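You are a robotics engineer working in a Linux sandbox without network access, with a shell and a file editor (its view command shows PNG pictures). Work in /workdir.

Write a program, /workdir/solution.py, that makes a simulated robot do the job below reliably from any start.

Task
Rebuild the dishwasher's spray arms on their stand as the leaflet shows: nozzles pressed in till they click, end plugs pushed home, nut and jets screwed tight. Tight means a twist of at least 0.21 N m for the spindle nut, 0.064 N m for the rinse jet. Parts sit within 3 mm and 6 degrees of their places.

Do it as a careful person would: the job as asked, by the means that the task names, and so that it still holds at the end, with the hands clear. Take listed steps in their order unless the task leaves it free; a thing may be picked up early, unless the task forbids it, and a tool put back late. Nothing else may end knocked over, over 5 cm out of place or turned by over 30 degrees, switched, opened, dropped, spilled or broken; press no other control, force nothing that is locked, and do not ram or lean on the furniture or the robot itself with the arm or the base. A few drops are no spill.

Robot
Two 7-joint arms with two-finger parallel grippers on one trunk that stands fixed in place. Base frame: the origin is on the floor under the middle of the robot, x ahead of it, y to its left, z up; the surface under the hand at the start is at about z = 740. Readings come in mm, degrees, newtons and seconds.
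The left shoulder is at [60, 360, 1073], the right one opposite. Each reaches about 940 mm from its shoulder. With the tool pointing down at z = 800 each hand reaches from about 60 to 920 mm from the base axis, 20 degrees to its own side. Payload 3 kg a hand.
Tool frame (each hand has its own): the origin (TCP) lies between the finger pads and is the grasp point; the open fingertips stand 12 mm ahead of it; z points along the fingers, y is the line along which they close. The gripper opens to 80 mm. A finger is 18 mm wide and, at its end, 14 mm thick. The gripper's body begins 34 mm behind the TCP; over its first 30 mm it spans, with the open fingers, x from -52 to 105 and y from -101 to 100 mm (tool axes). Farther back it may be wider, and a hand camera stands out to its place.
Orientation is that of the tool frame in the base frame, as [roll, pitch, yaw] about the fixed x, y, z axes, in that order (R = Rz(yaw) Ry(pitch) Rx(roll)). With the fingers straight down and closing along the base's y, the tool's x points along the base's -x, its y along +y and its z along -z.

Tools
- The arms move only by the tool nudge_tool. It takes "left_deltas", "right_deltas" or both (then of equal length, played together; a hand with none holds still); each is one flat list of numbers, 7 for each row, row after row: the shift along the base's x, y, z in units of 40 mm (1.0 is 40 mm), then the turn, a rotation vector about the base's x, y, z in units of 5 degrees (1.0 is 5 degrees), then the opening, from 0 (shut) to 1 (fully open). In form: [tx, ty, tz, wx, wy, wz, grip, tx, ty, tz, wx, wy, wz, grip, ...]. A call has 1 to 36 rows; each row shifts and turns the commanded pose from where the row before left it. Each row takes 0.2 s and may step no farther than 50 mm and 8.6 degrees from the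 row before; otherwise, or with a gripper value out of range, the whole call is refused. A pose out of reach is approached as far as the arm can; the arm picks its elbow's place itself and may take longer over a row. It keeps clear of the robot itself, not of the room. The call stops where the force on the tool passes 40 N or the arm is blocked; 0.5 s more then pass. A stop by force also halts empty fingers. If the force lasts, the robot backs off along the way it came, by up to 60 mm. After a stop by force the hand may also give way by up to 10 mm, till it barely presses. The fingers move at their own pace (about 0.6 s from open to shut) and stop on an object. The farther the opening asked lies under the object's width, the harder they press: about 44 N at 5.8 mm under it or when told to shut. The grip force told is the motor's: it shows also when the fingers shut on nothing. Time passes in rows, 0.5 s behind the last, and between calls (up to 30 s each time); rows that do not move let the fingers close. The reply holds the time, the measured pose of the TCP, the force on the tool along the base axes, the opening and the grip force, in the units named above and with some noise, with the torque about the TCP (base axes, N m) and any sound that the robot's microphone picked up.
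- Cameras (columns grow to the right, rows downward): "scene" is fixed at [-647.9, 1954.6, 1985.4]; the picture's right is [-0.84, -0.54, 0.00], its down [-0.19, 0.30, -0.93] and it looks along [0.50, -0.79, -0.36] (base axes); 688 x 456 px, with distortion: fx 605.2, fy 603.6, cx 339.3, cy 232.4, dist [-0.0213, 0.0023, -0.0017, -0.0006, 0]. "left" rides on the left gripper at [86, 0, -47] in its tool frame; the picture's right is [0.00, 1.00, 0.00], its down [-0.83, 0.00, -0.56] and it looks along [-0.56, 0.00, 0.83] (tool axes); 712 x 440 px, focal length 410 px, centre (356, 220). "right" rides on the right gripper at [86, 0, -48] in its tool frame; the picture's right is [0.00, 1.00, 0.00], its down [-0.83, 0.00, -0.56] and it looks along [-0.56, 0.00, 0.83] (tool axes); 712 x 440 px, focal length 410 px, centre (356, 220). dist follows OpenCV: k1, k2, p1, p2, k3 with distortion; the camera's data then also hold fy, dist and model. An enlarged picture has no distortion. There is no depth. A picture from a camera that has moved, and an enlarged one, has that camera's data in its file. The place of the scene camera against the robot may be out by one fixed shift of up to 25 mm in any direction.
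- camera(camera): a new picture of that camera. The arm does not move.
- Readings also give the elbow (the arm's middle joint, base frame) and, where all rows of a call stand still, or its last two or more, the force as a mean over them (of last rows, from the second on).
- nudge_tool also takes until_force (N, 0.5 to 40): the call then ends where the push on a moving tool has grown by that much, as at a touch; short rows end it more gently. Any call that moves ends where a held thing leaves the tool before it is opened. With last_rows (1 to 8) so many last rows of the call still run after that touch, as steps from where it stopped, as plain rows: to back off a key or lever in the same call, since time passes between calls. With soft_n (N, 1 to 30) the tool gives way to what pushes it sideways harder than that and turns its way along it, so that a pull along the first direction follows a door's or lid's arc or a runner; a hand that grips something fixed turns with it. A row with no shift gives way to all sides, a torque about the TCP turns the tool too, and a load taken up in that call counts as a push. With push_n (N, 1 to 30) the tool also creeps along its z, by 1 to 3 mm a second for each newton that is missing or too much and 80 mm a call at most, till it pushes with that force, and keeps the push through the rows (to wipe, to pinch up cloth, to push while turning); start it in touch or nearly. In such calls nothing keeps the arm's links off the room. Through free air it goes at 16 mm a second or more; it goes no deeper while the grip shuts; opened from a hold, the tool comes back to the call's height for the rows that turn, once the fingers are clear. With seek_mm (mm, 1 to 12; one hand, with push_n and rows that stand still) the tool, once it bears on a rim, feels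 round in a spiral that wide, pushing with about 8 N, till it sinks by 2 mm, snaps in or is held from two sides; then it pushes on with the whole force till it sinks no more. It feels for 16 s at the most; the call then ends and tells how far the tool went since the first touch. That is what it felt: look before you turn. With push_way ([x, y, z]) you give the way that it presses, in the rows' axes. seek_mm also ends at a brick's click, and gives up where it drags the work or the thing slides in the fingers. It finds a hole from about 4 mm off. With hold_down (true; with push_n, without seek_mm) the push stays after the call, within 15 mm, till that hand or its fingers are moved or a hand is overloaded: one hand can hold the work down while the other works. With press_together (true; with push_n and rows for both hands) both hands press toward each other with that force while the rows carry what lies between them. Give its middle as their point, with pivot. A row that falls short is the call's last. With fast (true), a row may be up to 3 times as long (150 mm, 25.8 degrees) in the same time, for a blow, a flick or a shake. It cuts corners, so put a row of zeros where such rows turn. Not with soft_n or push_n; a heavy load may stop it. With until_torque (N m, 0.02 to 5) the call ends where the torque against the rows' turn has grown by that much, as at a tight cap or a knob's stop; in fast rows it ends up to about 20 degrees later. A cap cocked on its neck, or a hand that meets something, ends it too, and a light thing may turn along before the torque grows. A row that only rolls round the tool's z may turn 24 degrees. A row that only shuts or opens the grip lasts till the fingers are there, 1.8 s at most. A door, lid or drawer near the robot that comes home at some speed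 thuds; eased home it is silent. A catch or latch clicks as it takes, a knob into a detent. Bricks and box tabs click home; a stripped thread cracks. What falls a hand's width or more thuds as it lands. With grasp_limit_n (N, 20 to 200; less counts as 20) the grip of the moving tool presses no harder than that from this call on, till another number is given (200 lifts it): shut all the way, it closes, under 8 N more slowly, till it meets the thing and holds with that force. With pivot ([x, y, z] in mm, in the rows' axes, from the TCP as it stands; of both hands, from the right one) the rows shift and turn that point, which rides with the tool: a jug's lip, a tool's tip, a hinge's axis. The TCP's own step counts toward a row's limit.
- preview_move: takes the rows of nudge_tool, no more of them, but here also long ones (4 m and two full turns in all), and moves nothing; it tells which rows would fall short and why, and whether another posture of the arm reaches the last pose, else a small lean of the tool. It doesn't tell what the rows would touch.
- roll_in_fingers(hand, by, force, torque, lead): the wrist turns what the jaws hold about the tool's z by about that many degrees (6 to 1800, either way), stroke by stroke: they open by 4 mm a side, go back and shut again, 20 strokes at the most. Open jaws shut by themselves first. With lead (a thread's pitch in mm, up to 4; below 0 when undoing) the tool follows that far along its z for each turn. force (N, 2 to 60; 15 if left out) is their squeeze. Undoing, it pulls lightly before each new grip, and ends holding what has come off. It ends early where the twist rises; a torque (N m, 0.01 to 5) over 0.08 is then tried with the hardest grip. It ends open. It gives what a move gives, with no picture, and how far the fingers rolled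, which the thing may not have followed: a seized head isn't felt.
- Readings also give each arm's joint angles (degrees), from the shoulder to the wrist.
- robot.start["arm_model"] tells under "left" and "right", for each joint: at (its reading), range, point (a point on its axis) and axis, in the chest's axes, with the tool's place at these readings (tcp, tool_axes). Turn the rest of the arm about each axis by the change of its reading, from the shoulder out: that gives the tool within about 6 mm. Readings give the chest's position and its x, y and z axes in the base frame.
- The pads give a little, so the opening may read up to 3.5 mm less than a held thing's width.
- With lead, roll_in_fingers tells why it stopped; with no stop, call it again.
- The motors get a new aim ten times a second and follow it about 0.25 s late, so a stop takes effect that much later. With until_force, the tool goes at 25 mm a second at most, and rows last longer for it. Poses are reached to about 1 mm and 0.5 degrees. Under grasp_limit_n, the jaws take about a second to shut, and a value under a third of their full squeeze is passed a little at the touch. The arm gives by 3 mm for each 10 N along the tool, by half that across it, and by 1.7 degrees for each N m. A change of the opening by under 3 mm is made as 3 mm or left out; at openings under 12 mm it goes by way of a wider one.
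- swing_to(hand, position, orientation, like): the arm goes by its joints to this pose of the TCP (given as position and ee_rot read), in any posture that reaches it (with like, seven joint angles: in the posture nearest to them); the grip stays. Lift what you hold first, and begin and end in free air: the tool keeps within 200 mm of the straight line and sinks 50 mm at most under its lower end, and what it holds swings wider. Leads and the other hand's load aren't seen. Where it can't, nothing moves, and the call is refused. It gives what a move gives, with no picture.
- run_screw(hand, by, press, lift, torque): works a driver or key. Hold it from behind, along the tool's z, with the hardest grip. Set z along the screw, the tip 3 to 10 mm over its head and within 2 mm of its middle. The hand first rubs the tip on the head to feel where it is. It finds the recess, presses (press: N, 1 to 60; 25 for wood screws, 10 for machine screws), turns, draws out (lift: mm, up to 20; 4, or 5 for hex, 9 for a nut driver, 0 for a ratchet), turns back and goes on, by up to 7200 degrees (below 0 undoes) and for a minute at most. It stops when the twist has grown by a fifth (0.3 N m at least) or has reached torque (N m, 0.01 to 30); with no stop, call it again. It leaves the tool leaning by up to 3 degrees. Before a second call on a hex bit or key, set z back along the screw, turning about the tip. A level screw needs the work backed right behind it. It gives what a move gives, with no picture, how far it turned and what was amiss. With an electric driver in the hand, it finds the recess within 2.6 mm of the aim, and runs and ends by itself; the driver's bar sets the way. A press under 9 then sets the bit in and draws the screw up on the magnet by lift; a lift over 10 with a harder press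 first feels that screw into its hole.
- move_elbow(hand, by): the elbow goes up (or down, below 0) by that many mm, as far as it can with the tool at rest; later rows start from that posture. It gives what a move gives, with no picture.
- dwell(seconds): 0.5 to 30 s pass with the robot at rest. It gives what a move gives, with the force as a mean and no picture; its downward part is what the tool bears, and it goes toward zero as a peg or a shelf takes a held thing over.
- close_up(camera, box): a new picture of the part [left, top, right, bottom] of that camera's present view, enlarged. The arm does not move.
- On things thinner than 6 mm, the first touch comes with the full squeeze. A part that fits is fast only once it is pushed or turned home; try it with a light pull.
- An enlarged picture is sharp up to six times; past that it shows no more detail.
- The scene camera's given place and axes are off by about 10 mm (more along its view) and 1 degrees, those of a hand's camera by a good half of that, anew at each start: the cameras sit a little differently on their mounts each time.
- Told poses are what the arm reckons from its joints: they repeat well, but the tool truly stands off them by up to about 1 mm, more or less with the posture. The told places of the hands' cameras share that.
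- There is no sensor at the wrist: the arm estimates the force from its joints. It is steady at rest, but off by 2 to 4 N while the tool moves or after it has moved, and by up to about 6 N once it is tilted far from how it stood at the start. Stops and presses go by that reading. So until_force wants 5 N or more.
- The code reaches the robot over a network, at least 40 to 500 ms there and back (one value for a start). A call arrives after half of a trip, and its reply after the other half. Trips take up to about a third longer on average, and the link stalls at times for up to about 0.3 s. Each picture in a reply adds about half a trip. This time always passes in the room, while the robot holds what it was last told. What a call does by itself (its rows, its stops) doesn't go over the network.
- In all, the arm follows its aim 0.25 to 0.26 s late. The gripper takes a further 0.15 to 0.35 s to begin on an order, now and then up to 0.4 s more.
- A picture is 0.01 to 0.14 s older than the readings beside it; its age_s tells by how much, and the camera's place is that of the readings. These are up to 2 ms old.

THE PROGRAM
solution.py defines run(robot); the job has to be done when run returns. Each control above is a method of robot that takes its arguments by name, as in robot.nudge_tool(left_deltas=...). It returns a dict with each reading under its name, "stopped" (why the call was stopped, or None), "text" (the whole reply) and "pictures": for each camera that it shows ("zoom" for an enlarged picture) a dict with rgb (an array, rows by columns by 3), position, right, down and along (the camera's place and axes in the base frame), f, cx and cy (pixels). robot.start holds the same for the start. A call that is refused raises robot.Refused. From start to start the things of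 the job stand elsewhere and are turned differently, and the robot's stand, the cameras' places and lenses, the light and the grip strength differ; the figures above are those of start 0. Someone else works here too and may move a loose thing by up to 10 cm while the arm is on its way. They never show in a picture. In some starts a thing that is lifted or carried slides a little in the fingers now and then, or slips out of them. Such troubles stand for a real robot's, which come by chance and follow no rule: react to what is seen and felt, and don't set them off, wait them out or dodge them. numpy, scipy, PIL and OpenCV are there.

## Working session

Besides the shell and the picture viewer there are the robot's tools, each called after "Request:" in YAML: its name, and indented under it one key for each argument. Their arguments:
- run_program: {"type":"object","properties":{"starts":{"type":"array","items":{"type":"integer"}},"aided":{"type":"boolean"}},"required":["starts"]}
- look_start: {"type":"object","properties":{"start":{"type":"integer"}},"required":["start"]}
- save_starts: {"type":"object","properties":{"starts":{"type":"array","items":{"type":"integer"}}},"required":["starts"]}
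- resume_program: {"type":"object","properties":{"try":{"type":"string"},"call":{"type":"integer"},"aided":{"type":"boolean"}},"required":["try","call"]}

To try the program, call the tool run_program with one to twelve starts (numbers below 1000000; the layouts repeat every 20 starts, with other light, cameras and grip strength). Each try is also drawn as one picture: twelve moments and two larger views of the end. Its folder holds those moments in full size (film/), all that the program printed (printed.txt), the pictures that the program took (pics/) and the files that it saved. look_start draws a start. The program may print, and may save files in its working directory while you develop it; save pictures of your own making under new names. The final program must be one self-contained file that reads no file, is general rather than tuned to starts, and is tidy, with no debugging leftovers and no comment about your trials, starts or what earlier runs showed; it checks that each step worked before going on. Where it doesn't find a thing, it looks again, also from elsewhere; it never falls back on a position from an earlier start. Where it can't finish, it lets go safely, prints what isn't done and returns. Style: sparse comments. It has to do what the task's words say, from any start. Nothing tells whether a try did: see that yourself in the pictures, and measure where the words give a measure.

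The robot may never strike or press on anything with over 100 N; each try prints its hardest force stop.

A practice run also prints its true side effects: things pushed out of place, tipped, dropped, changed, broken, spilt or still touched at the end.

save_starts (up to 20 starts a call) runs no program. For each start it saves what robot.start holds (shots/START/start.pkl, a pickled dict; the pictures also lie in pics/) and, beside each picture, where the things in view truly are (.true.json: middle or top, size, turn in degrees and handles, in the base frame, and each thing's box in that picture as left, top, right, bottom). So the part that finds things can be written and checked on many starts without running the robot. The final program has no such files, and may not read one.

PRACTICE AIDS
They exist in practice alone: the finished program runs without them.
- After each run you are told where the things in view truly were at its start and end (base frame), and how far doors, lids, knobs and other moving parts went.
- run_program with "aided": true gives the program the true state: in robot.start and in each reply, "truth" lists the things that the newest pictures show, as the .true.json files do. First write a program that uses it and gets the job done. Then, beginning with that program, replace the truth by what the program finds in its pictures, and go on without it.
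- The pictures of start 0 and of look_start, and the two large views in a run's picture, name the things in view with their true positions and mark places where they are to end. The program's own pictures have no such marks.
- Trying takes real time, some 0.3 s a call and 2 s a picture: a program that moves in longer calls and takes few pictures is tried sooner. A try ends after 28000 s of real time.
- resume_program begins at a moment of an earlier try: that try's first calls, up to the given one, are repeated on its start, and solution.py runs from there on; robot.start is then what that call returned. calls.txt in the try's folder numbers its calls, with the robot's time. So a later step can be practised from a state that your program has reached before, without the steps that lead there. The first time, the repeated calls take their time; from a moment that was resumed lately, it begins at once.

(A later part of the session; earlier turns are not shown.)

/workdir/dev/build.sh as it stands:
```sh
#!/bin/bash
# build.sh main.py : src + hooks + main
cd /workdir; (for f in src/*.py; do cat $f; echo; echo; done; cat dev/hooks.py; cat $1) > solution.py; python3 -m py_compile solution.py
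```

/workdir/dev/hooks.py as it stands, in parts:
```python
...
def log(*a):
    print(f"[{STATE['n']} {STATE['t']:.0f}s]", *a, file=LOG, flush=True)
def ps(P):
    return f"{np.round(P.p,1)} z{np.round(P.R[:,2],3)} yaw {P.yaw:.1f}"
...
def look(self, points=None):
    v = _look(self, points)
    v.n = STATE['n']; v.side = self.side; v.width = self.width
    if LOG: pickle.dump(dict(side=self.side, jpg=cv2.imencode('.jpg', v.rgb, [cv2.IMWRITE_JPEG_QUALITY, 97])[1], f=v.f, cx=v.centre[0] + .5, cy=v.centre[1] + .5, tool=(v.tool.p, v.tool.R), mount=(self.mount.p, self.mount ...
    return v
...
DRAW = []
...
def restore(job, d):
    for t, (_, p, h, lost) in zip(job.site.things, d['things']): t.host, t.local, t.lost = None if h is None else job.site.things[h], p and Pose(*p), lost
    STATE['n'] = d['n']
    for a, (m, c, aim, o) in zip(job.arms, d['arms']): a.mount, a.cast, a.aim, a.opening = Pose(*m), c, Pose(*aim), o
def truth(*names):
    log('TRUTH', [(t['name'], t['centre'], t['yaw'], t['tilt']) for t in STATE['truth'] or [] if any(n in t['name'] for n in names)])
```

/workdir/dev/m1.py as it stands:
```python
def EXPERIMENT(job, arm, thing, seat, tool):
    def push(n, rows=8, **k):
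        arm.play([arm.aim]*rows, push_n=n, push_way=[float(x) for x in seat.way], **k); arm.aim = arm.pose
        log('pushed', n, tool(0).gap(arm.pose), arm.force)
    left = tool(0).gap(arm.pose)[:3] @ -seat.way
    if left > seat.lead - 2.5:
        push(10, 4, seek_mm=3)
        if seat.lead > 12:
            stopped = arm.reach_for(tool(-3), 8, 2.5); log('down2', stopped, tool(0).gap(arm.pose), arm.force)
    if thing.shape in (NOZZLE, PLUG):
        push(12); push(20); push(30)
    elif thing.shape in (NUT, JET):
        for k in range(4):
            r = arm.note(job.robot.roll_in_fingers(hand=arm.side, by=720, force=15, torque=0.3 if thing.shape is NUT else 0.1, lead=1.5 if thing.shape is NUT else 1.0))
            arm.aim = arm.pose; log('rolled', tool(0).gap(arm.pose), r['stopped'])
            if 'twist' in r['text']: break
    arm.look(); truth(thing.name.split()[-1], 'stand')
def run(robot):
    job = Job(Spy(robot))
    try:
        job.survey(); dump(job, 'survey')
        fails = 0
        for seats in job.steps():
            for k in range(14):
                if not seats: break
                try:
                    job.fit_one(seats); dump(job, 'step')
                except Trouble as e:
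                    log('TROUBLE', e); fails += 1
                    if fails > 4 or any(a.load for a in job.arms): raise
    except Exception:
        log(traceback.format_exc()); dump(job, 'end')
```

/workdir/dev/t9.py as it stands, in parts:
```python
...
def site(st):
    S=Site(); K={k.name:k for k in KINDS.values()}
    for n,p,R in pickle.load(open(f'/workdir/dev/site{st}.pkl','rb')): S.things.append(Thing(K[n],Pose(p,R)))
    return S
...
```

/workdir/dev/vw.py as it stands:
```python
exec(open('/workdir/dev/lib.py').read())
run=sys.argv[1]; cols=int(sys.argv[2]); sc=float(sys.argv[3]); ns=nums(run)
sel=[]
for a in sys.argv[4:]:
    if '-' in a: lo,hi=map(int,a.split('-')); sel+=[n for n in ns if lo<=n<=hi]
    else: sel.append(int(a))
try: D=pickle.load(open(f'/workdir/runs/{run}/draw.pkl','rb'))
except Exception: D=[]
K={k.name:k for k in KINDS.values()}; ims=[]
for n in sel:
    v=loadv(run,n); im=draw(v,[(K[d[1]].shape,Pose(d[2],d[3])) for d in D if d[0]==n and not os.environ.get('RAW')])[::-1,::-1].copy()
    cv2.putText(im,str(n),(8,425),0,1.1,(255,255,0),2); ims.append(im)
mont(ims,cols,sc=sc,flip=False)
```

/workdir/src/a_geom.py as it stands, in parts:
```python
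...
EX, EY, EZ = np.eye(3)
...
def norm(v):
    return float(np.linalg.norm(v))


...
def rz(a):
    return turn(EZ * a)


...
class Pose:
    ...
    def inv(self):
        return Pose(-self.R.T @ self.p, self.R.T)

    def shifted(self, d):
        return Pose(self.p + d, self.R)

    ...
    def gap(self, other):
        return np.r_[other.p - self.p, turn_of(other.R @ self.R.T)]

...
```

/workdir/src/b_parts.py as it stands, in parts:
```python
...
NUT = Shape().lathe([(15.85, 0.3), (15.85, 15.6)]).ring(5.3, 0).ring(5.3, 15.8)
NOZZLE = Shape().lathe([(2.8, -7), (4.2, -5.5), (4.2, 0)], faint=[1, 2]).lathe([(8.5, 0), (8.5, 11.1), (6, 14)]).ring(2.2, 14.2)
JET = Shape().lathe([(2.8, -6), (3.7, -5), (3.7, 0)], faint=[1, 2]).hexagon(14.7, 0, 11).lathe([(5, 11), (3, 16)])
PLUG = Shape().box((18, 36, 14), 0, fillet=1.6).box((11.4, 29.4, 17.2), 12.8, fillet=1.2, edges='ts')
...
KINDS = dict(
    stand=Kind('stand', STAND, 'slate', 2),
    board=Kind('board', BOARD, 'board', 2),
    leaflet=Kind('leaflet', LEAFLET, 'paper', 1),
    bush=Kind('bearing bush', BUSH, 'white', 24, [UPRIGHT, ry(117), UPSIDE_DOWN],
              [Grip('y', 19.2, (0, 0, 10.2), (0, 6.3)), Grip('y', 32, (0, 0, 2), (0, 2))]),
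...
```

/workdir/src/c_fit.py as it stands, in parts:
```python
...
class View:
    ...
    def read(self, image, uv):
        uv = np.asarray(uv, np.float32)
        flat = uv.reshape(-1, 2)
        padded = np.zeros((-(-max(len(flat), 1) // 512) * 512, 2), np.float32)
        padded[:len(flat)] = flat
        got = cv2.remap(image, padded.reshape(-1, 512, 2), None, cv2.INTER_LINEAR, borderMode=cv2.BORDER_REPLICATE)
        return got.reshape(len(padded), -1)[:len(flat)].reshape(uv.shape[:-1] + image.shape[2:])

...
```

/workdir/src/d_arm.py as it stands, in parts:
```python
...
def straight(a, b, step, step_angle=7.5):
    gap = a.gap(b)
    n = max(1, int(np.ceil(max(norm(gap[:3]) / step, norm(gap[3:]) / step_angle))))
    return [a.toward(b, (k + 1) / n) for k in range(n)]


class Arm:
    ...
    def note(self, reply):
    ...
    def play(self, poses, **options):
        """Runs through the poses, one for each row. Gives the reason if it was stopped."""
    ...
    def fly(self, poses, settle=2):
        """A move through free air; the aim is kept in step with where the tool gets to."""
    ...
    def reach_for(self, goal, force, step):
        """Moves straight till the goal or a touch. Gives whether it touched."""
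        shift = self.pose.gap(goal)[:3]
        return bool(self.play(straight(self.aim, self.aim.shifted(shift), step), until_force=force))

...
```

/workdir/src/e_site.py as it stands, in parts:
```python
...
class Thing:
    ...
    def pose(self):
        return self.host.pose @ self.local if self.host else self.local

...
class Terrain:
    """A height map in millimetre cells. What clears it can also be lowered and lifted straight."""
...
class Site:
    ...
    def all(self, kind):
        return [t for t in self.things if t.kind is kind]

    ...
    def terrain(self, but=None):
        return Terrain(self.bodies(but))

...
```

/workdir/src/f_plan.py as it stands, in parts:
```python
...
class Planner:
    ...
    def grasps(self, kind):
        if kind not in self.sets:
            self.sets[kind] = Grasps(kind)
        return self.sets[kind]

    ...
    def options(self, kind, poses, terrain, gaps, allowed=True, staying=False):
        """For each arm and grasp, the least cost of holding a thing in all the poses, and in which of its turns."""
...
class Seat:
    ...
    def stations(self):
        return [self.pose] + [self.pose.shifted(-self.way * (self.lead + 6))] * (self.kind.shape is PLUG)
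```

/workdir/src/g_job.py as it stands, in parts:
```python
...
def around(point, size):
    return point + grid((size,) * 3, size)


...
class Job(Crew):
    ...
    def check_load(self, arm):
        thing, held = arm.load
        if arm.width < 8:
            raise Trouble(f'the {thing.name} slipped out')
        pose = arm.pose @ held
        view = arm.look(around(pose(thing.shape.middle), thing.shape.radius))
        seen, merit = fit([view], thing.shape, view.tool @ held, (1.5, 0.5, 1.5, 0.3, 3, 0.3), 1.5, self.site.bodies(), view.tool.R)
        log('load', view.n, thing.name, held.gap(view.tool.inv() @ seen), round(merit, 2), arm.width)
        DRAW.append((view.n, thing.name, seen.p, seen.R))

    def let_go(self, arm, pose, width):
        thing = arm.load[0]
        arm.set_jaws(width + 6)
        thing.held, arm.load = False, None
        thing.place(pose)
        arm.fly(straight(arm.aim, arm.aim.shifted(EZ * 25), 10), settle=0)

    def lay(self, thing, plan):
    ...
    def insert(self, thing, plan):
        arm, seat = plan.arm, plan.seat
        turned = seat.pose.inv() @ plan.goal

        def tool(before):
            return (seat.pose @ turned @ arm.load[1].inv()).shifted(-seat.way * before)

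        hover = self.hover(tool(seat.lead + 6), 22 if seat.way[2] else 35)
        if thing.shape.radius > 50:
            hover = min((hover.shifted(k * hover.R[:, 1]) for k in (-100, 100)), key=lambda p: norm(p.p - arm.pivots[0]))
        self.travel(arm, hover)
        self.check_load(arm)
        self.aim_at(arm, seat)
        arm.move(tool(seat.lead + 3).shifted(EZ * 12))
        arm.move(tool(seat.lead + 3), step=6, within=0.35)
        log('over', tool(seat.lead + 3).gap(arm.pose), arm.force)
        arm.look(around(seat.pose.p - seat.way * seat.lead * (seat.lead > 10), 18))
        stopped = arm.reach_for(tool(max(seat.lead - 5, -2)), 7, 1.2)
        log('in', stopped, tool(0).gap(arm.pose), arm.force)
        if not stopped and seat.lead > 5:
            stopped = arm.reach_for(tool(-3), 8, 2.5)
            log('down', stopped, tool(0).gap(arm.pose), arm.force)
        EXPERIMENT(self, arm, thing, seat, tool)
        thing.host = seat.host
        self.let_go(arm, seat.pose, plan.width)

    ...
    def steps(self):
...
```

```bash
cd /workdir && grep -E "^\[(128|129|13[2-5]|16[1-4]|19[1-5]) " runs/012_start14/log.txt | grep -v TRUTH | sed 's/ head pan, tilt: \[[^]]*\]//' | cut -c1-600; sed -n 128,136p runs/012_start14/calls.txt | cut -c1-400; RAW=1 python3 dev/vw.py 012_start14 3 0.7 91 92 98 101 120 121 127 133 220
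```

```text
[128 210s]   . nudge_tool {'left_deltas': 7, 'until_force': 7} [619.8, 108.4, 812.6] [-179.8, 0.2, 102.8] F[0.3, 1.0, 1.1] T[-0.04, -0.04, -0.1] w15.6 g43.4 q[16, 34, 8, 112, -8, 34, -48] stopped in row 7 (left hand): the force on the tool changed by as much as was asked; the commanded pose now lies on the row's line, as far along as the tool got
[128 210s] in True [-0.04  0.28  5.81 -0.25  0.12  0.05] [0.3 1.  1.1]
[129 219s]   . nudge_tool {'left_deltas': 4, 'push_n': 10, 'push_way': [-0.0, -0.0, -1.0], 'seek_mm': 3} [621.5, 109.3, 809.7] [-179.3, 0.4, 102.8] F[-0.9, -0.2, 2.6] T[-0.05, 0.13, 0.0] w15.2 g43.6 q[15, 34, 9, 112, -7, 35, -49] the left tool went since the first touch: [1.7, 1.0, -2.3] stopped in row 4 (left hand): it sank and bears again, or is held from two sides; the commanded pose is now the measured one
[129 219s] pushed 10 [ 1.66  1.18  2.91 -0.56  0.57  0.05] [-0.9 -0.2  2.6]
[132 226s]   . nudge_tool {'left_deltas': 8, 'push_n': 30, 'push_way': [-0.0, -0.0, -1.0]} [622.1, 109.2, 805.6] [-179.6, 0.6, 102.8] F[-12.3, 4.3, 30.4] T[-0.18, 0.32, 0.13] w15.2 g43.4 q[15, 35, 9, 112, -7, 34, -49]
[132 226s] pushed 30 [ 2.26  1.08 -1.19 -0.69  0.23  0.05] [-12.3   4.3  30.4]
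[134 228s]   . nudge_tool {'left_deltas': 2} [621.9, 109.2, 806.0] [-179.6, 0.7, 102.8] F[-0.3, 0.5, 1.2] T[-0.17, 0.13, 0.09] w23.2 g0.0 q[15, 35, 9, 112, -8, 34, -48]
[135 229s]   . nudge_tool {'left_deltas': 3} [621.5, 109.8, 816.7] [-179.6, 0.6, 102.8] F[0.1, 0.8, 0.4] T[-0.07, 0.03, -0.01] w23.2 g0.0 q[15, 33, 9, 112, -7, 35, -49]
[135 229s] TROUBLE the left arm did not get through (out of reach)
[135 229s] plan blue nozzle left 1.5 final [584.09 276.69 759.97] [-75.  -0.] [648.62 -19.18 792.09] [-77.   0.] [-0.    0.   14.75] 17.0 7.0
[161 274s]   . nudge_tool {'left_deltas': 8, 'push_n': 30, 'push_way': [-0.0, -0.0, -1.0]} [649.5, -20.5, 805.4] [178.8, 0.4, 103.5] F[-5.3, 6.5, 30.2] T[-0.04, 0.34, -0.01] w15.6 g44.4 q[24, 47, 10, 90, -11, 43, -37]
[161 274s] pushed 30 [-0.07 -1.81 -1.55 -0.13 -1.29  0.79] [-5.3  6.5 30.2]
[163 276s]   . nudge_tool {'left_deltas': 2} [649.6, -20.4, 805.7] [178.8, 0.5, 103.5] F[0.5, 0.7, 0.7] T[-0.12, 0.14, -0.04] w22.4 g0.1 q[24, 47, 10, 90, -11, 43, -37]
[164 278s]   . nudge_tool {'left_deltas': 3} [647.7, -19.4, 814.1] [179.3, -0.1, 103.5] F[-0.3, 1.1, -0.2] T[-0.18, 0.05, -0.07] w22.4 g0.0 q[24, 46, 10, 90, -11, 44, -37]
[164 278s] TROUBLE the left arm did not get through (out of reach)
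[164 278s] plan blue nozzle left 1.5 final [589.06 336.36 759.96] [-75.  -0.] [657.1  -52.08 792.06] [-47.   0.] [-0.    0.   14.75] 17.0 7.0
[191 317s]   . nudge_tool {'left_deltas': 8, 'push_n': 30, 'push_way': [-0.0, -0.0, -1.0]} [656.5, -54.8, 805.8] [179.6, 0.4, 132.3] F[-6.4, 7.2, 28.8] T[-0.03, 0.19, -0.03] w15.6 g44.5 q[29, 51, 7, 81, -8, 48, -9]
[191 317s] pushed 30 [ 1.42 -1.1  -1.45 -0.04 -0.59  0.16] [-6.4  7.2 28.8]
[193 319s]   . nudge_tool {'left_deltas': 2} [656.9, -54.3, 806.2] [179.6, 0.4, 132.4] F[1.0, 0.8, 0.6] T[-0.18, 0.17, -0.11] w22.4 g0.0 q[29, 51, 7, 81, -8, 48, -9]
[194 320s]   . nudge_tool {'left_deltas': 3} [656.6, -54.4, 804.1] [179.9, 0.2, 132.3] F[0.1, 0.8, 0.3] T[-0.2, 0.03, -0.02] w22.4 g0.0 q[29, 51, 7, 81, -8, 48, -9] stops so far: 1, the hardest at 40 N stopped in row 2 (left hand): the force on the tool passed its limit at 40 N (the readings are from after the stop); the commanded pose is now the measured one
[194 320s] TROUBLE the left arm did not get through (stopped in row 2 (left hand): the force on the tool passed its limit at 40 N (the readings are from after the stop); the commanded pose is now the measured one)
[194 320s] plan blue nozzle left 1.6 final [534.59 341.79 759.97] [-45.  -0.] [627.6   73.52 792.13] [-33.   0.] [-2.5   0.   14.75] 17.0 7.0
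[195 320s]   . preview_move {'left_deltas': 18} every row is in reach
128 210.2 s nudge_tool
129 218.8 s nudge_tool
130 221.2 s nudge_tool
131 223.4 s nudge_tool
132 225.7 s nudge_tool
133 225.9 s camera
134 228.2 s nudge_tool
135 229.4 s nudge_tool
136 231.4 s preview_move
```

View /tmp/m.png

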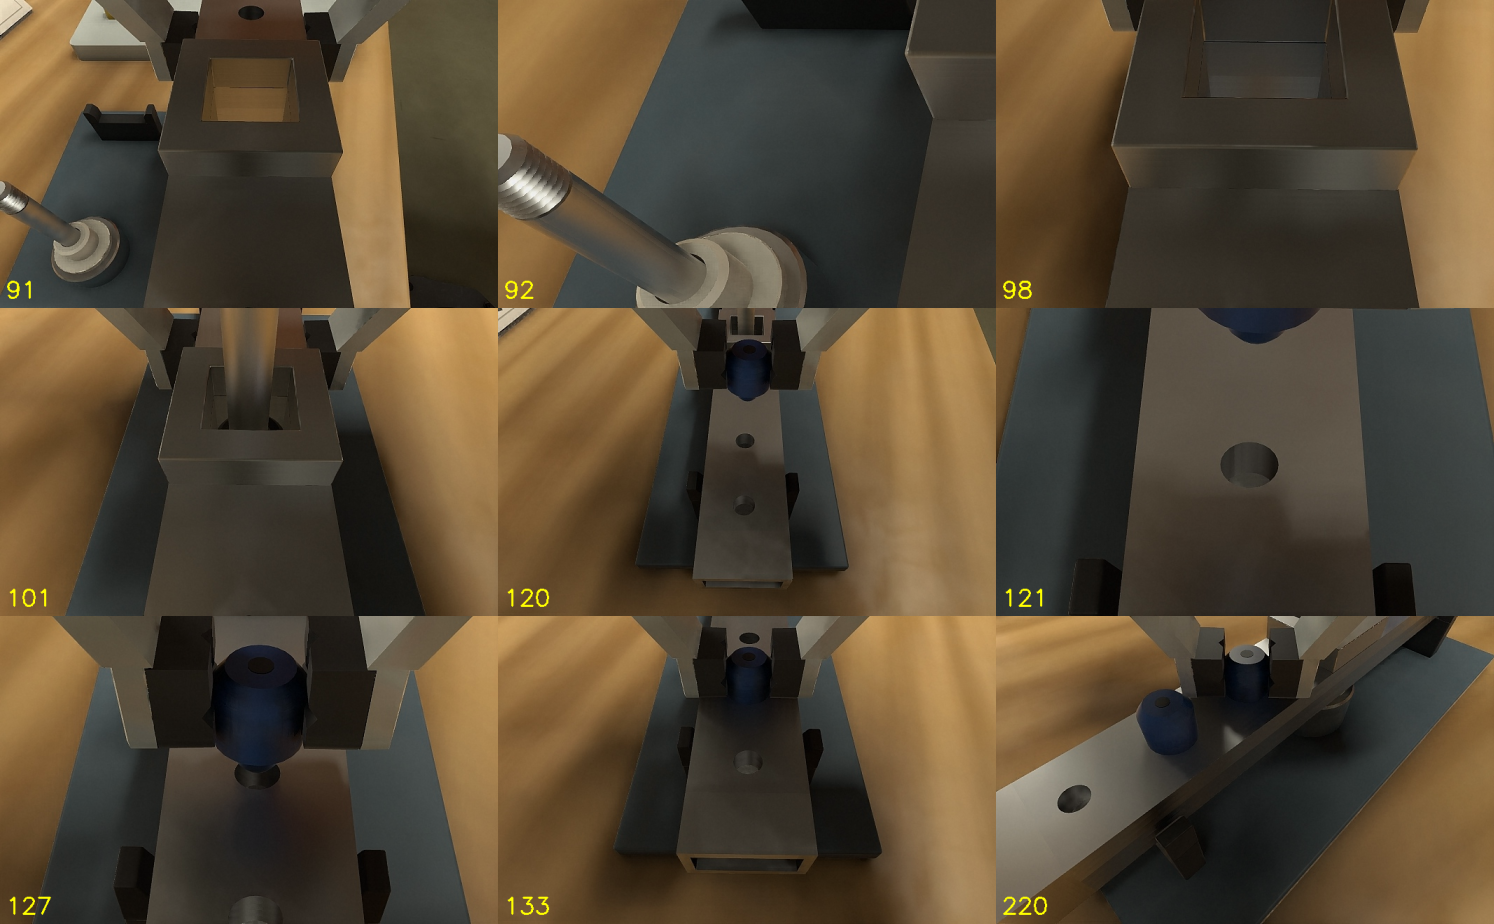

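```bash
cd /workdir && python3 - <<'E'
s=open('src/g_job.py').read()
s=s.replace("""        DRAW.append((view.n, thing.name, seen.p, seen.R))
""","""        DRAW.append((view.n, thing.name, seen.p, seen.R))
        if merit > 0.45:
            arm.load = thing, view.tool.inv() @ seen
""")
s=s.replace("""        arm.fly(straight(arm.aim, arm.aim.shifted(EZ * 25), 10), settle=0)
""","""        arm.play(straight(arm.aim, arm.aim.shifted(EZ * 25), 10))
        log('left', arm.aim.gap(arm.pose))
        arm.aim = arm.pose
""")
a=s.index("        stopped = arm.reach_for(tool(max(seat.lead - 5"); b=s.index("        EXPERIMENT(")
s=s[:a]+s[b:]
open('src/g_job.py','w').write(s)
s=open('dev/m1.py').read()
a=s.index('def run(')
s='''def EXPERIMENT(job, arm, thing, seat, tool):
    def go(name, depth, force, step):
        stopped = arm.reach_for(tool(depth), force, step)
        log(name, stopped, tool(0).gap(arm.pose), arm.force, 'SNAP' * ('heard' in arm.reply['text']))
        return stopped
    def left(): return tool(0).gap(arm.pose)[:3] @ -seat.way
    if thing.shape is NOZZLE:
        go('in', 1, 8, 1.2)
        go('press', -9, 24, 1.5)
    elif thing.shape is PLUG:
        go('in', 0, 6, 1.2)
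        arm.look()
        for f in (12, 18, 25):
            go('press', -10, f, 1.2); arm.look(); truth('stand', 'plug', 'wash arm')
            if 'heard' in arm.reply['text']: break
    elif thing.shape in (NUT, JET):
        go('in', -2, 6, 1.2)
        arm.look(around(seat.pose.p, 25))
        for k in range(4):
            r = arm.note(job.robot.roll_in_fingers(hand=arm.side, by=1800, force=15, torque=0.3 if thing.shape is NUT else 0.09, lead=1.5 if thing.shape is NUT else 1.0))
            arm.aim = arm.pose; log('rolled', tool(0).gap(arm.pose), r['stopped']); arm.look(around(seat.pose.p, 25)); truth(thing.name.split()[-1], 'stand', 'rinse arm')
            if 'twist' in r['text']: break
    else:
        stopped = go('in', seat.lead - 5, 7, 1.2)
        if stopped and left() > seat.lead - 2.5:
            arm.play([arm.aim] * 4, push_n=10, push_way=[float(x) for x in seat.way], seek_mm=3); arm.aim = arm.pose
        go('down', -4, 8, 2.5)
    arm.look(); truth(thing.name.split()[-1], 'stand')
'''+s[a:]
open('dev/m1.py','w').write(s)
E
dev/build.sh dev/m1.py
```

```text
(no output)
```

Request:
run_program:
  starts: [14,3]
  aided: true

```text
start 14: the program ran to its end; ended at 351 s after 227 calls; force stops 0; side effects: none; picture: runs/013_start14/film.png
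truly, at the start (base frame, mm): spray arm stand middle [638.0, 28.0, 793.0], turned -78.0 degrees; bearing bush middle [523.0, -276.0, 769.0], turned -77.0 degrees; steel wash arm middle [650.0, 401.0, 774.0], turned -5.0 degrees; square coupling middle [544.0, -340.0, 775.0], turned -77.0 degrees; steel rinse arm middle [666.0, -378.0, 768.0], turned -77.0 degrees; thrust ring middle [586.0, -260.0, 764.0], turned -77.0 degrees; arm end plug middle [699.0, 283.0, 775.0], turned -98.0 degrees; arm end plug middle [767.0, 277.0, 775.0], turned -98.0 degrees; spindle nut middle [688.0, -298.0, 768.0], turned -77.0 degrees; blue wash nozzle middle [534.0, 341.0, 763.0], turned -95.0 degrees; blue wash nozzle middle [589.0, 337.0, 763.0], turned -95.0 degrees; blue wash nozzle middle [583.0, 277.0, 763.0], turned -95.0 degrees; blue wash nozzle middle [638.0, 272.0, 763.0], turned -95.0 degrees; red wash nozzle middle [543.0, 213.0, 748.0], turned -46.0 degrees; red wash nozzle middle [644.0, 332.0, 763.0], turned -95.0 degrees; rinse jet middle [752.0, -221.0, 765.0], turned -77.0 degrees
truly, at the end (base frame, mm): spray arm stand middle [638.0, 28.0, 793.0], turned -78.0 degrees; steel wash arm middle [638.0, 27.0, 788.0], turned -78.0 degrees; square coupling middle [544.0, -340.0, 775.0], turned -77.0 degrees; steel rinse arm middle [666.0, -378.0, 768.0], turned -77.0 degrees; thrust ring middle [586.0, -260.0, 764.0], turned -77.0 degrees; arm end plug middle [699.0, 283.0, 775.0], turned 140.0 degrees; spindle nut middle [688.0, -298.0, 768.0], turned -77.0 degrees; blue wash nozzle middle [628.0, 73.0, 795.0], turned -80.0 degrees; blue wash nozzle middle [656.0, -53.0, 795.0], turned -66.0 degrees; blue wash nozzle middle [649.0, -20.0, 795.0], turned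 -97.0 degrees; blue wash nozzle middle [621.0, 107.0, 795.0], turned -96.0 degrees; red wash nozzle middle [543.0, 213.0, 748.0], turned -46.0 degrees; red wash nozzle middle [614.0, 140.0, 795.0], turned -99.0 degrees; rinse jet middle [752.0, -221.0, 765.0], turned -77.0 degrees; rinse jet middle [766.0, -279.0, 765.0], turned -77.0 degrees; grey nozzle board middle [643.0, 327.0, 750.0], turned -95.0 degrees

start 3: the program ran to its end; ended at 876 s after 434 calls; force stops 0; side effects: none; picture: runs/013_start3/film.png
truly, at the start (base frame, mm): spray arm stand middle [484.0, 77.0, 793.0], turned 81.0 degrees; bearing bush middle [418.0, -165.0, 769.0], turned -99.0 degrees; steel wash arm middle [530.0, 418.0, 774.0], turned 1.0 degrees; square coupling middle [412.0, -232.0, 775.0], turned -99.0 degrees; steel rinse arm middle [510.0, -315.0, 768.0], turned -99.0 degrees; thrust ring middle [482.0, -176.0, 764.0], turned -99.0 degrees; arm end plug middle [591.0, 305.0, 775.0], turned -93.0 degrees; arm end plug middle [659.0, 306.0, 775.0], turned -93.0 degrees; spindle nut middle [562.0, -250.0, 768.0], turned -99.0 degrees; blue wash nozzle middle [421.0, 347.0, 763.0], turned -89.0 degrees; blue wash nozzle middle [518.0, 477.0, 748.0], turned -22.0 degrees; blue wash nozzle middle [476.0, 288.0, 763.0], turned -89.0 degrees; blue wash nozzle middle [531.0, 288.0, 763.0], turned -89.0 degrees; red wash nozzle middle [421.0, 287.0, 763.0], turned -89.0 degrees; red wash nozzle middle [362.0, 345.0, 748.0], turned -132.0 degrees; rinse jet middle [650.0, -204.0, 765.0], turned -99.0 degrees
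truly, at the end (base frame, mm): spray arm stand middle [484.0, 77.0, 793.0], turned 81.0 degrees; steel wash arm middle [485.0, 77.0, 788.0], turned -99.0 degrees; square coupling middle [412.0, -232.0, 775.0], turned -99.0 degrees; arm end plug middle [591.0, 305.0, 775.0], turned 150.0 degrees; arm end plug middle [659.0, 306.0, 775.0], turned 150.0 degrees; blue wash nozzle middle [472.0, -4.0, 795.0], turned -53.0 degrees; blue wash nozzle middle [673.0, 152.0, 748.0], turned -150.0 degrees; blue wash nozzle middle [478.0, 30.0, 795.0], turned -84.0 degrees; red wash nozzle middle [467.0, -38.0, 795.0], turned -53.0 degrees; red wash nozzle middle [362.0, 345.0, 748.0], turned -132.0 degrees; grey draining board middle [523.0, -238.0, 750.0], turned -99.0 degrees; grey nozzle board middle [531.0, 343.0, 750.0], turned -89.0 degrees; spray arm leaflet middle [871.0, 31.0, 873.0], turned -98.0 degrees
```

```bash
cd /workdir && W=220 dev/lg 013_start14 100 | grep -v "sight\|preview\|nudge_tool\|TRUTH" | tail -75; echo; W=220 dev/lg 013_start3 40 | grep -v "sight\|preview\|nudge_tool\|TRUTH\|load\|mouth\|over\|left \[" | tail -100
```

```text
[107 191s] grip blue nozzle 15.6 17.0 [ 0.21  0.14 -0.08  0.05 -0.19  0.2 ]
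[108 191s] load 108 blue nozzle [-0.02 -0.72 -0.3  -0.03  0.31  0.  ] 0.75 15.6
[111 196s] load 111 blue nozzle [ 0.01  0.    0.02  0.02  0.25 -0.  ] 0.75 15.6
[113 196s] mouth 113 wash arm [-0.06  0.19 -0.01  0.    0.    0.  ] 0.87
[116 201s] over [-0.02 -0.25  0.16 -0.1   0.26  0.14] [0.8 0.7 0.7]
[118 203s] in False [ 0.38 -0.55  4.86 -0.08  0.16  0.14] [-1.9  2.   7.6] 
[119 206s] press False [ 0.68 -0.35 -1.14 -0.13 -0.06  0.15] [-5.5  3.  24.6] SNAP
[122 210s] left [ 0.28  0.3   0.31 -0.01 -0.29  0.04]
[122 210s] plan blue nozzle left 1.5 final [583.96 276.92 759.98] [-75.  -0.] [648.46 -19.02 792.45] [-77.   0.] [-0.    0.   14.75] 17.0 7.0
[131 222s] grip blue nozzle 15.6 17.0 [ 0.05 -0.2  -0.5   0.    0.    0.2 ]
[132 222s] load 132 blue nozzle [-0.24 -0.73 -0.23 -0.02  0.31  0.  ] 0.74 15.6
[135 228s] load 135 blue nozzle [ 0.02 -0.    0.03 -0.01  0.21  0.  ] 0.75 15.6
[137 228s] mouth 137 wash arm [-0.09  0.22  0.    0.    0.    0.  ] 0.84
[142 236s] over [-0.21  0.44  0.2  -0.29 -0.01  0.06] [0.9 2.1 0.3]
[144 238s] in True [ 0.39 -0.36  5.7  -0.29 -0.01  0.06] [0.1 2.6 2.7] 
[145 241s] press False [ 0.99 -0.66 -0.9  -0.35 -0.23  0.17] [-3.5  4.4 18.8] SNAP
[148 245s] left [ 0.29 -0.16 -0.7  -0.07  0.29 -0.  ]
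[148 245s] plan blue nozzle left 1.5 final [588.78 336.78 759.97] [-75.  -0.] [655.42 -52.51 792.35] [-47.   0.] [-0.    0.   14.75] 17.0 7.0
[159 260s] grip blue nozzle 15.6 17.0 [ 0.02  0.01  0.01 -0.07 -0.12 -0.2 ]
[160 260s] load 160 blue nozzle [-0.4  -0.72  0.02 -0.03  0.44  0.  ] 0.75 15.6
[163 266s] load 163 blue nozzle [ 0.22 -0.01 -0.09  0.    0.24 -0.  ] 0.76 15.6
[165 266s] mouth 165 wash arm [-0.08  0.23 -0.01  0.    0.    0.  ] 0.84
[170 274s] over [-0.36  0.24 -0.5   0.09  0.02  0.07] [-0.1  1.9 -0.5]
[172 276s] in True [0.44 0.04 5.8  0.16 0.09 0.07] [-0.6  1.7  2.6] 
[173 279s] press False [ 0.64 -0.26 -0.7   0.01 -0.05  0.07] [-6.1  4.9 18. ] SNAP
[176 283s] left [ 0.34  0.64 -0.9   0.    0.    0.  ]
[176 283s] plan blue nozzle left 1.6 final [534.47 341.9  759.97] [-45.  -0.] [627.27  73.37 792.22] [-32.   0.] [-2.5   0.   14.75] 17.0 7.0
[190 302s] grip blue nozzle 15.6 17.0 [ 0.32 -0.48  0.11 -0.21  0.21  0.  ]
[191 302s] load 191 blue nozzle [-0.09 -0.78 -0.31 -0.12 -0.02 -0.  ] 0.65 15.6
[194 308s] load 194 blue nozzle [-0.13 -0.21  0.19 -0.08  0.31  0.  ] 0.69 15.6
[196 308s] mouth 196 wash arm [-0.04  0.02  0.02  0.    0.    0.  ] 0.77
[198 312s] over [-0.02 -0.15  0.26  0.03 -0.16  0.22] [0.7 1.3 0. ]
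[200 315s] in True [-0.02 -0.25  5.56  0.03 -0.16  0.22] [-0.3  2.4  2.1] 
[201 317s] press False [ 0.58 -0.05 -1.24 -0.02 -0.25  0.22] [-5.3  4.7 19.6] SNAP
[204 321s] left [ 0.28  0.05 -1.44  0.    0.    0.  ]
[204 321s] plan red nozzle left 1.4 final [643.74 332.42 759.96] [-30.  -0.] [613.51 139.58 792.12] [-32.   0.] [-0.    0.   14.75] 17.0 7.0
[213 334s] grip red nozzle 15.2 17.0 [-0.25  0.16 -0.37  0.05  0.09  0.2 ]
[214 334s] load 214 red nozzle [-0.07 -0.74 -0.03 -0.06  0.    0.  ] 0.76 15.2
[217 338s] load 217 red nozzle [ 0.2  -0.01 -0.1   0.01  0.23 -0.  ] 0.79 15.2
[219 338s] mouth 219 wash arm [ 0.02 -0.02 -0.01  0.    0.    0.  ] 0.85
[221 343s] over [-0.09  0.11  0.05 -0.11  0.09  0.03] [1.7 0.4 0.3]
[223 345s] in True [ 0.21 -0.09  5.85 -0.11  0.09  0.03] [0.3 0.  3.2] 
[224 348s] press False [ 0.51 -0.09 -1.45 -0.07 -0.04  0.03] [-5.7  4.1 20.2] SNAP
[227 351s] left [ 0.21  0.01 -0.95  0.    0.    0.  ]
[227 351s] TROUBLE found no way to take the red nozzle
[227 351s] TROUBLE found no way to take the red nozzle
[227 351s] TROUBLE found no way to take the red nozzle
[227 351s] TROUBLE found no way to take the red nozzle
[227 351s] TROUBLE found no way to take the red nozzle
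[227 351s] Traceback (most recent call last):
  File "solution.py", line 1533, in run
    job.fit_one(seats); dump(job, 'step')
  File "solution.py", line 1434, in fit_one
    plan = self.approach(thing, seats)
  File "solution.py", line 1323, in approach
    plan = self.plan(thing, seats)
  File "solution.py", line 1314, in plan
    plan = self.planner.plan(thing, seats)
  File "solution.py", line 1106, in plan
    raise Trouble(f'found no way to take the {thing.name}')
<run_path>.Trouble: found no way to take the red nozzle


[40 64s] found leaflet [874.4  30.8 740. ] z[0. 0. 1.] yaw -8.4 0.78
[40 64s] found board [531.  342.3 740. ] z[0. 0. 1.] yaw 0.4 0.86
[40 64s] found board [ 523.1 -239.4  740. ] z[0. 0. 1.] yaw 170.6 0.85
[40 64s] found blue nozzle [420.9 346.5 760. ] z[0. 0. 1.] yaw 0.0 0.79
[40 64s] found blue nozzle [476.3 286.8 760. ] z[0. 0. 1.] yaw 0.0 0.79
[40 64s] found blue nozzle [531.2 287.5 760. ] z[0. 0. 1.] yaw 0.0 0.77
[40 64s] found blue nozzle [514.5 476.9 748.5] z[ 0.92 -0.4   0.  ] yaw -23.3 0.71
[40 64s] found red nozzle [421.3 286.6 760. ] z[0. 0. 1.] yaw 0.0 0.78
[40 64s] found red nozzle [365.1 345.7 748.5] z[-0.76 -0.65  0.  ] yaw -139.3 0.73
[40 64s] found end plug [591.4 303.6 760. ] z[0. 0. 1.] yaw 90.3 0.8
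[40 64s] found end plug [659.4 304.3 760. ] z[0. 0. 1.] yaw 89.4 0.78
[40 64s] found thrust ring [ 482.3 -176.9  759.8] z[0. 0. 1.] yaw 0.0 0.83
[40 64s] found rinse jet [ 650.6 -204.3  760. ] z[0. 0. 1.] yaw 23.4 0.63
[40 64s] found rinse jet [ 640.8 -263.9  760. ] z[0. 0. 1.] yaw 16.8 0.63
[40 64s] found wash arm [530.2 417.4 759.9] z[0. 0. 1.] yaw 0.4 0.78
[40 64s] found rinse arm [ 510.2 -316.1  760. ] z[0. 0. 1.] yaw 170.7 0.79
[40 64s] found square coupling [ 412.5 -233.2  760. ] z[0. 0. 1.] yaw 80.4 0.82
[40 64s] found bearing bush [ 418.1 -166.4  760. ] z[0. 0. 1.] yaw 0.0 0.72
[40 64s] found spindle nut [ 561.6 -250.5  759.7] z[0. 0. 1.] yaw 0.0 0.75
[40 64s] plan bearing bush right 4.6 final [ 418.13 -166.37  759.99] [-0. 38.] [484.19  76.52 769.3 ] [-9. 37.] [ 4.56  0.   20.25] 19.2 7.0
[53 100s] grip bearing bush 18.0 19.2 [-0.22  0.47  0.47  0.32  0.2  -0.14]
[66 114s] in False [-0.25 -0.44 72.19  0.06 -0.22 -0.28] [ 0.1  1.  -1.4] 
[67 121s] down True [ 0.25 -0.24  0.59  0.06 -0.22 -0.18] [-1.7 -0.5 -0.9] 
[70 123s] plan wash arm left 1.0 final [530.2  417.38 759.9 ] [ 0. -0.] [484.34  77.4  773.52] [-99.  -0.] [35.5   0.   15.25] 36 7.0
[84 144s] grip wash arm 35.8 36 [0.02 0.02 0.2  0.1  0.1  0.1 ]
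[95 158s] in False [ 0.77  0.   68.48  0.28 -0.15 -0.09] [ 0.   1.7 -2.3] 
[96 164s] down True [ 0.67 -0.4  -0.02  0.28 -0.15 -0.09] [-0.2 -0.3 -4.2] 
[99 167s] plan blue nozzle left 1.5 final [531.23 287.5  759.99] [-105.   -0.] [476.67  29.8  791.6 ] [-99.  -0.] [-0.    0.   14.75] 17.0 7.0
[111 184s] grip blue nozzle 15.7 17.0 [-0.06  0.28  0.37 -0.21  0.37 -0.  ]
[124 198s] in True [ 0.26 -0.09  5.74 -0.54  0.33 -0.01] [-0.8  1.4  0.8] 
[125 201s] press False [ 0.66 -0.69 -0.96 -0.67  0.15 -0.11] [-5.3  2.6 19.2] SNAP
[128 204s] plan blue nozzle left 1.5 final [476.86 288.   759.96] [-105.    0.] [497.95 158.45 791.37] [-99.  -0.] [-0.    0.   14.75] 17.0 7.0
[143 223s] grip blue nozzle 15.7 17.0 [ 0.43  0.61 -0.5  -0.1   0.03 -0.3 ]
[153 232s] in True [ 0.1  -0.05  5.8   0.01  0.    0.13] [-0.7 -0.1  2.2] 
[154 234s] press False [ 0.3  -0.15 -1.   -0.11 -0.18  0.13] [-7.2  2.7 21.5] SNAP
[157 238s] plan blue nozzle right 2.0 final [420.93 346.45 759.99] [15. -7.] [472.22  -3.68 791.59] [36. -7.] [ 1.21  0.   14.67] 17.0 7.0
[161 244s] plan blue nozzle left 2.0 final [420.93 346.45 759.99] [-0.  7.] [472.22  -3.68 791.59] [36.  8.] [ 1.21  0.   14.67] 17.0 7.0
[172 257s] grip blue nozzle 15.8 17.0 [ 0.04 -0.26  0.31 -0.2  -0.    0.13]
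[182 268s] in True [-0.02 -0.05  5.69  0.02 -0.22 -0.17] [-1.1  0.3  2.3] 
[183 270s] press False [ 0.38 -0.05 -1.21 -0.06 -0.28 -0.16] [-5.3  6.5 18.5] SNAP
[186 273s] plan blue nozzle left 33.1 RELAY [513.99 477.55 748.48] [69.  8.] [660.  110.  748.5] [30. -7.] [-4.96 -3.8   3.6 ] 21.2 3.0
[196 316s] grip blue nozzle 20.2 21.2 [-0.29 -0.28  0.08 -0.02  0.22  0.14]
[202 325s] laid [-0.45 -0.16 -0.37 -0.07 -0.04  0.07] [ 0.4  1.8 -0.7]
[205 329s] plan blue nozzle left 32.8 RELAY [660.  110.  748.5] [30. -0.] [665.  145.  748.5] [30. -0.] [-4.42  4.42  3.6 ] 21.2 7.0
[217 370s] grip blue nozzle 20.2 21.2 [ 0.08  0.26 -0.82 -0.27  0.07 -0.22]
[223 377s] laid [-0.03 -0.1  -0.46 -0.08  0.18  0.04] [-0.5  1.3  0.2]
[226 380s] plan blue nozzle left 32.8 RELAY [665.  145.  748.5] [30. -0.] [670.  155.  748.5] [30. -0.] [-4.42  4.42  3.6 ] 21.2 7.0
[238 422s] grip blue nozzle 20.2 21.2 [ 0.22 -0.05  0.32 -0.1   0.17 -0.01]
[244 428s] laid [-0.21 -0.44 -0.47  0.16 -0.03 -0.02] [-0.9 -0.3 -1.3]
[247 432s] plan blue nozzle left 32.8 RELAY [670.  155.  748.5] [30. -0.] [635.  160.  748.5] [30. -0.] [-4.42  4.42  3.6 ] 21.2 7.0
[257 471s] grip blue nozzle 20.3 21.2 [ 0.35  0.11 -0.16  0.14 -0.04  0.03]
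[263 478s] laid [ 0.61 -0.04 -0.44 -0.12  0.05 -0.01] [1.  0.9 0.2]
[266 481s] plan blue nozzle left 32.8 RELAY [635.  160.  748.5] [30. -0.] [660.  110.  748.5] [30. -0.] [-4.42  4.42  3.6 ] 21.2 7.0
[279 524s] grip blue nozzle 20.3 21.2 [ 0.32 -0.08  0.25 -0.31 -0.06  0.02]
[285 531s] laid [ 0.07 -0.21 -0.62  0.04  0.02  0.03] [0.2 3.  3.2]
[288 534s] plan blue nozzle left 32.8 RELAY [660.  110.  748.5] [30.  0.] [665.  145.  748.5] [30.  0.] [4.42 4.42 3.6 ] 21.2 7.0
[300 576s] grip blue nozzle 20.2 21.2 [ 0.26 -0.19  0.05 -0.36  0.02 -0.19]
[306 583s] laid [ 0.17  0.24 -0.22  0.19 -0.01 -0.03] [1.1 1.1 0.8]
[309 586s] plan blue nozzle left 32.8 RELAY [665.  145.  748.5] [30. -0.] [670.  155.  748.5] [30. -0.] [-4.42  4.42  3.6 ] 21.2 7.0
[321 628s] grip blue nozzle 20.3 21.2 [ 0.65  0.38  0.01 -0.26 -0.15 -0.12]
[327 634s] laid [-0.14  0.1  -0.64 -0.25 -0.15 -0.03] [ 1.2  0.5 -1.8]
[330 638s] plan blue nozzle left 32.8 RELAY [670.  155.  748.5] [30. -0.] [635.  160.  748.5] [30. -0.] [-4.42  4.42  3.6 ] 21.2 7.0
[341 679s] grip blue nozzle 20.2 21.2 [-0.02  0.44  0.16  0.05 -0.09 -0.27]
[347 685s] laid [ 0.67  0.06 -0.71 -0.1   0.17  0.06] [-0.9 -1.   1.2]
[350 689s] plan blue nozzle left 32.8 RELAY [635.  160.  748.5] [30. -0.] [660.  110.  748.5] [30. -0.] [-4.42  4.42  3.6 ] 21.2 7.0
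[359 727s] grip blue nozzle 20.2 21.2 [-0.03  0.06  0.24 -0.09 -0.05  0.24]
[365 734s] laid [-0.5  -0.26 -0.45  0.26 -0.2   0.08] [-0.2  1.2 -0.8]
[368 738s] plan blue nozzle left 32.8 RELAY [660.  110.  748.5] [30. -0.] [665.  145.  748.5] [30. -0.] [-4.42  4.42  3.6 ] 21.2 7.0
[377 775s] grip blue nozzle 20.2 21.2 [-0.15 -0.06  0.21  0.09  0.05 -0.04]
[383 782s] laid [ 0.28 -0.   -0.83 -0.18 -0.1   0.  ] [0.  1.9 2.5]
[386 786s] plan blue nozzle left 32.8 RELAY [665.  145.  748.5] [30. -0.] [670.  155.  748.5] [30. -0.] [-4.42  4.42  3.6 ] 21.2 7.0
[396 825s] grip blue nozzle 20.2 21.2 [ 0.08 -0.07  0.2   0.14 -0.04  0.18]
[402 831s] laid [ 0.23  0.28 -0.18 -0.26 -0.03 -0.13] [ 0.4  1.  -0.3]
[405 835s] plan red nozzle right 1.8 final [420.98 287.64 759.93] [-0. -0.] [467.02 -37.42 791.53] [36.  0.] [-0.    0.   14.75] 17.0 7.0
[417 856s] grip red nozzle 15.8 17.0 [ 0.22  0.12 -0.24  0.3   0.    0.  ]
[430 870s] in True [-0.31  0.15  4.79 -0.21 -0.26  0.1 ] [ 0.1  0.  -1.1] 
[431 873s] press False [ 0.09  0.55 -0.51 -0.03 -0.5  -0.  ] [-4.9 -4.1 18.2] SNAP
[434 876s] TROUBLE found no way to take the red nozzle
[434 876s] TROUBLE found no way to take the red nozzle
[434 876s] TROUBLE found no way to take the red nozzle
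[434 876s] TROUBLE found no way to take the red nozzle
[434 876s] TROUBLE found no way to take the red nozzle
[434 876s] Traceback (most recent call last):
  File "solution.py", line 1533, in run
    job.fit_one(seats); dump(job, 'step')
  File "solution.py", line 1434, in fit_one
    plan = self.approach(thing, seats)
  File "solution.py", line 1323, in approach
    plan = self.plan(thing, seats)
  File "solution.py", line 1314, in plan
    plan = self.planner.plan(thing, seats)
  File "solution.py", line 1106, in plan
    raise Trouble(f'found no way to take the {thing.name}')
<run_path>.Trouble: found no way to take the red nozzle
```

```bash
cd /workdir && cat dev/t9.py | head -12; cat > dev/off.py <<'E'
os_=__import__('os'); os_.environ['OFFLINE']='1'
exec(open('/workdir/dev/lib.py').read()); exec(open('/workdir/dev/hooks.py').read())
class Fake:
    Refused=ValueError
    def __init__(s,st): s.start=pickle.load(open(f'/workdir/shots/{st%20}/start.pkl','rb'))
def getjob(run,n=None):
    fs=sorted(glob.glob(f'/workdir/runs/{run}/s0*.pkl')+glob.glob(f'/workdir/runs/{run}/s1*.pkl'))
    f=[f for f in fs if n is None or int(os.path.basename(f)[1:5])<=n][-1]
    job=Job(Fake(int(run.split('start')[1].split('_')[0]))); restore(job,pickle.load(open(f,'rb')))
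    for a in job.arms: a.pose=a.aim
    return job
def open_seats(job,key):
    return [s for g in job.steps() for s in g if s.kind is KINDS[key] and not any(t.host and norm(t.pose.p-s.pose.p)<4 for t in job.site.all(s.kind))]
E
cat > dev/t11.py <<'E'
exec(open('/workdir/dev/off.py').read())
job=getjob(sys.argv[1],int(sys.argv[2])); key=sys.argv[3]; kind=KINDS[key]; P=job.planner
seats=open_seats(job,key); thing=[t for t in job.site.all(kind) if not t.host][0]
g=P.grasps(kind); clear=job.site.terrain(but=thing); print(len(g.p), ps(thing.pose))
def summ(o,name):
    for arm in job.arms:
        ok=(o[arm][0]<np.inf)&(g.width==17); tilt=np.round(np.degrees(np.arctan2(g.R[:,0,2],-g.R[:,2,2]))); fl=np.sign(g.R[:,1,1])
        print(name,arm.side,{(int(t),int(f)):int(((tilt==t)&(fl==f)&ok).sum()) for t in np.unique(tilt[ok]) for f in (-1,1) if ((tilt==t)&(fl==f)&ok).any() and 29<abs(t)<61})
ends=P.options(kind,seats[0].stations(),clear,[0,3]); summ(ends,'seat')
summ(P.options(kind,[thing.pose],job.site.terrain(),[3]),'pick')
empty=Terrain([])
for yaw in (0,90,180,270):
    o=P.options(kind,[Pose((600,150,740),rz(yaw))@kind.rests[1]],empty,[3]); summ(o,f'free{yaw}')
    for arm in job.arms: print('   both',((o[arm][0]<np.inf)&(ends[arm][0]<np.inf)).sum())
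E
python3 dev/t11.py 013_start14 227 red; python3 dev/t11.py 013_start3 186 blue
```

```text
exec(open('/workdir/dev/lib.py').read())
NM={'spray arm stand':'stand','bearing bush':'bush','steel wash arm':'wash','blue wash nozzle':'blue','red wash nozzle':'red','arm end plug':'plug','square coupling':'coupling','steel rinse arm':'rinse','thrust ring':'ring','spindle nut':'nut','rinse jet':'jet'}
class Rb: pass
def mk(st):
    r=Rb(); r.start=pickle.load(open(f'/workdir/shots/{st}/start.pkl','rb')); return [Arm(r,'right'),Arm(r,'left')]
def site(st):
    S=Site(); K={k.name:k for k in KINDS.values()}
    for n,p,R in pickle.load(open(f'/workdir/dev/site{st}.pkl','rb')): S.things.append(Thing(K[n],Pose(p,R)))
    return S
def yp(T): return '(%4.0f,%3.0f)'%yaw_and_pitch(T.R)
for st in map(int,sys.argv[1:]):
    arms=mk(st); S=site(st); P=Planner(arms,S); get=lambda k:[t for t in S.things if t.kind is KINDS[k]]
6216 [541.5 215.3 748.5] z[ 0.7  -0.71  0.  ] yaw -45.2
seat right {(-52, -1): 1, (-52, 1): 4, (-45, -1): 4, (-45, 1): 4, (-38, -1): 4, (-38, 1): 4, (-30, -1): 6, (-30, 1): 6, (30, -1): 6, (30, 1): 6, (38, -1): 4, (38, 1): 4, (45, -1): 4, (45, 1): 4, (52, -1): 4, (52, 1): 1}
seat left {(-52, -1): 3, (-52, 1): 4, (-45, -1): 4, (-45, 1): 4, (-38, -1): 4, (-38, 1): 4, (-30, -1): 6, (-30, 1): 6, (30, -1): 6, (30, 1): 6, (38, -1): 4, (38, 1): 4, (45, -1): 4, (45, 1): 4, (52, -1): 4, (52, 1): 3}
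pick right {}
pick left {}
free0 right {}
free0 left {(-60, -1): 14, (-60, 1): 14, (-52, -1): 12, (-45, -1): 10, (-38, -1): 5, (38, 1): 5, (45, 1): 10, (52, 1): 12, (60, -1): 14, (60, 1): 14}
   both 0
   both 0
free90 right {}
free90 left {(-60, -1): 14, (-60, 1): 14, (-52, -1): 12, (-45, -1): 10, (-38, -1): 5, (38, 1): 5, (45, 1): 10, (52, 1): 12, (60, -1): 14, (60, 1): 14}
   both 0
   both 0
free180 right {(-60, -1): 14, (-60, 1): 14, (-52, -1): 12, (-45, -1): 10, (-38, -1): 5, (38, 1): 5, (45, 1): 10, (52, 1): 12, (60, -1): 14, (60, 1): 14}
free180 left {(-60, -1): 14, (-60, 1): 14, (-52, -1): 12, (-45, -1): 10, (-38, -1): 5, (38, 1): 5, (45, 1): 10, (52, 1): 12, (60, -1): 14, (60, 1): 14}
   both 0
   both 0
free270 right {(-60, -1): 14, (-60, 1): 14, (-52, -1): 12, (-45, -1): 10, (-38, -1): 5, (38, 1): 5, (45, 1): 10, (52, 1): 12, (60, -1): 14, (60, 1): 14}
free270 left {(-60, -1): 14, (-52, -1): 12, (-45, -1): 10, (-38, -1): 5, (38, 1): 5, (45, 1): 10, (52, 1): 12, (60, 1): 14}
   both 0
   both 0
6216 [514.  477.6 748.5] z[ 0.93 -0.36  0.  ] yaw -21.4
seat right {(-52, 1): 3, (-45, 1): 4, (-38, -1): 4, (-38, 1): 4, (-30, -1): 6, (-30, 1): 6, (30, -1): 6, (30, 1): 6, (38, -1): 4, (38, 1): 4, (45, -1): 4, (52, -1): 3}
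seat left {(-52, -1): 3, (-52, 1): 3, (-45, -1): 4, (-45, 1): 4, (-38, -1): 4, (-38, 1): 4, (-30, -1): 6, (-30, 1): 6, (30, -1): 6, (30, 1): 6, (38, -1): 4, (38, 1): 4, (45, -1): 4, (45, 1): 4, (52, -1): 3, (52, 1): 3}
pick right {}
pick left {}
free0 right {}
free0 left {(-60, -1): 14, (-60, 1): 14, (-52, -1): 12, (-45, -1): 10, (-38, -1): 5, (38, 1): 5, (45, 1): 10, (52, 1): 12, (60, -1): 14, (60, 1): 14}
   both 0
   both 0
free90 right {}
free90 left {(-60, -1): 14, (-60, 1): 14, (-52, -1): 12, (-45, -1): 10, (-38, -1): 5, (38, 1): 5, (45, 1): 10, (52, 1): 12, (60, -1): 14, (60, 1): 14}
   both 0
   both 0
free180 right {(-60, -1): 14, (-60, 1): 14, (-52, -1): 12, (-45, -1): 10, (-38, -1): 5, (38, 1): 5, (45, 1): 10, (52, 1): 12, (60, -1): 14, (60, 1): 14}
free180 left {(-60, -1): 14, (-60, 1): 14, (-52, -1): 12, (52, 1): 12, (60, -1): 14, (60, 1): 14}
   both 0
   both 0
free270 right {(-60, -1): 14, (-60, 1): 14, (-52, -1): 12, (-45, -1): 10, (-38, -1): 5, (38, 1): 5, (45, 1): 10, (52, 1): 12, (60, -1): 14, (60, 1): 14}
free270 left {(-60, -1): 14, (-52, -1): 12, (-45, -1): 10, (-38, -1): 5, (38, 1): 5, (45, 1): 10, (52, 1): 12, (60, 1): 14}
   both 0
   both 0
```

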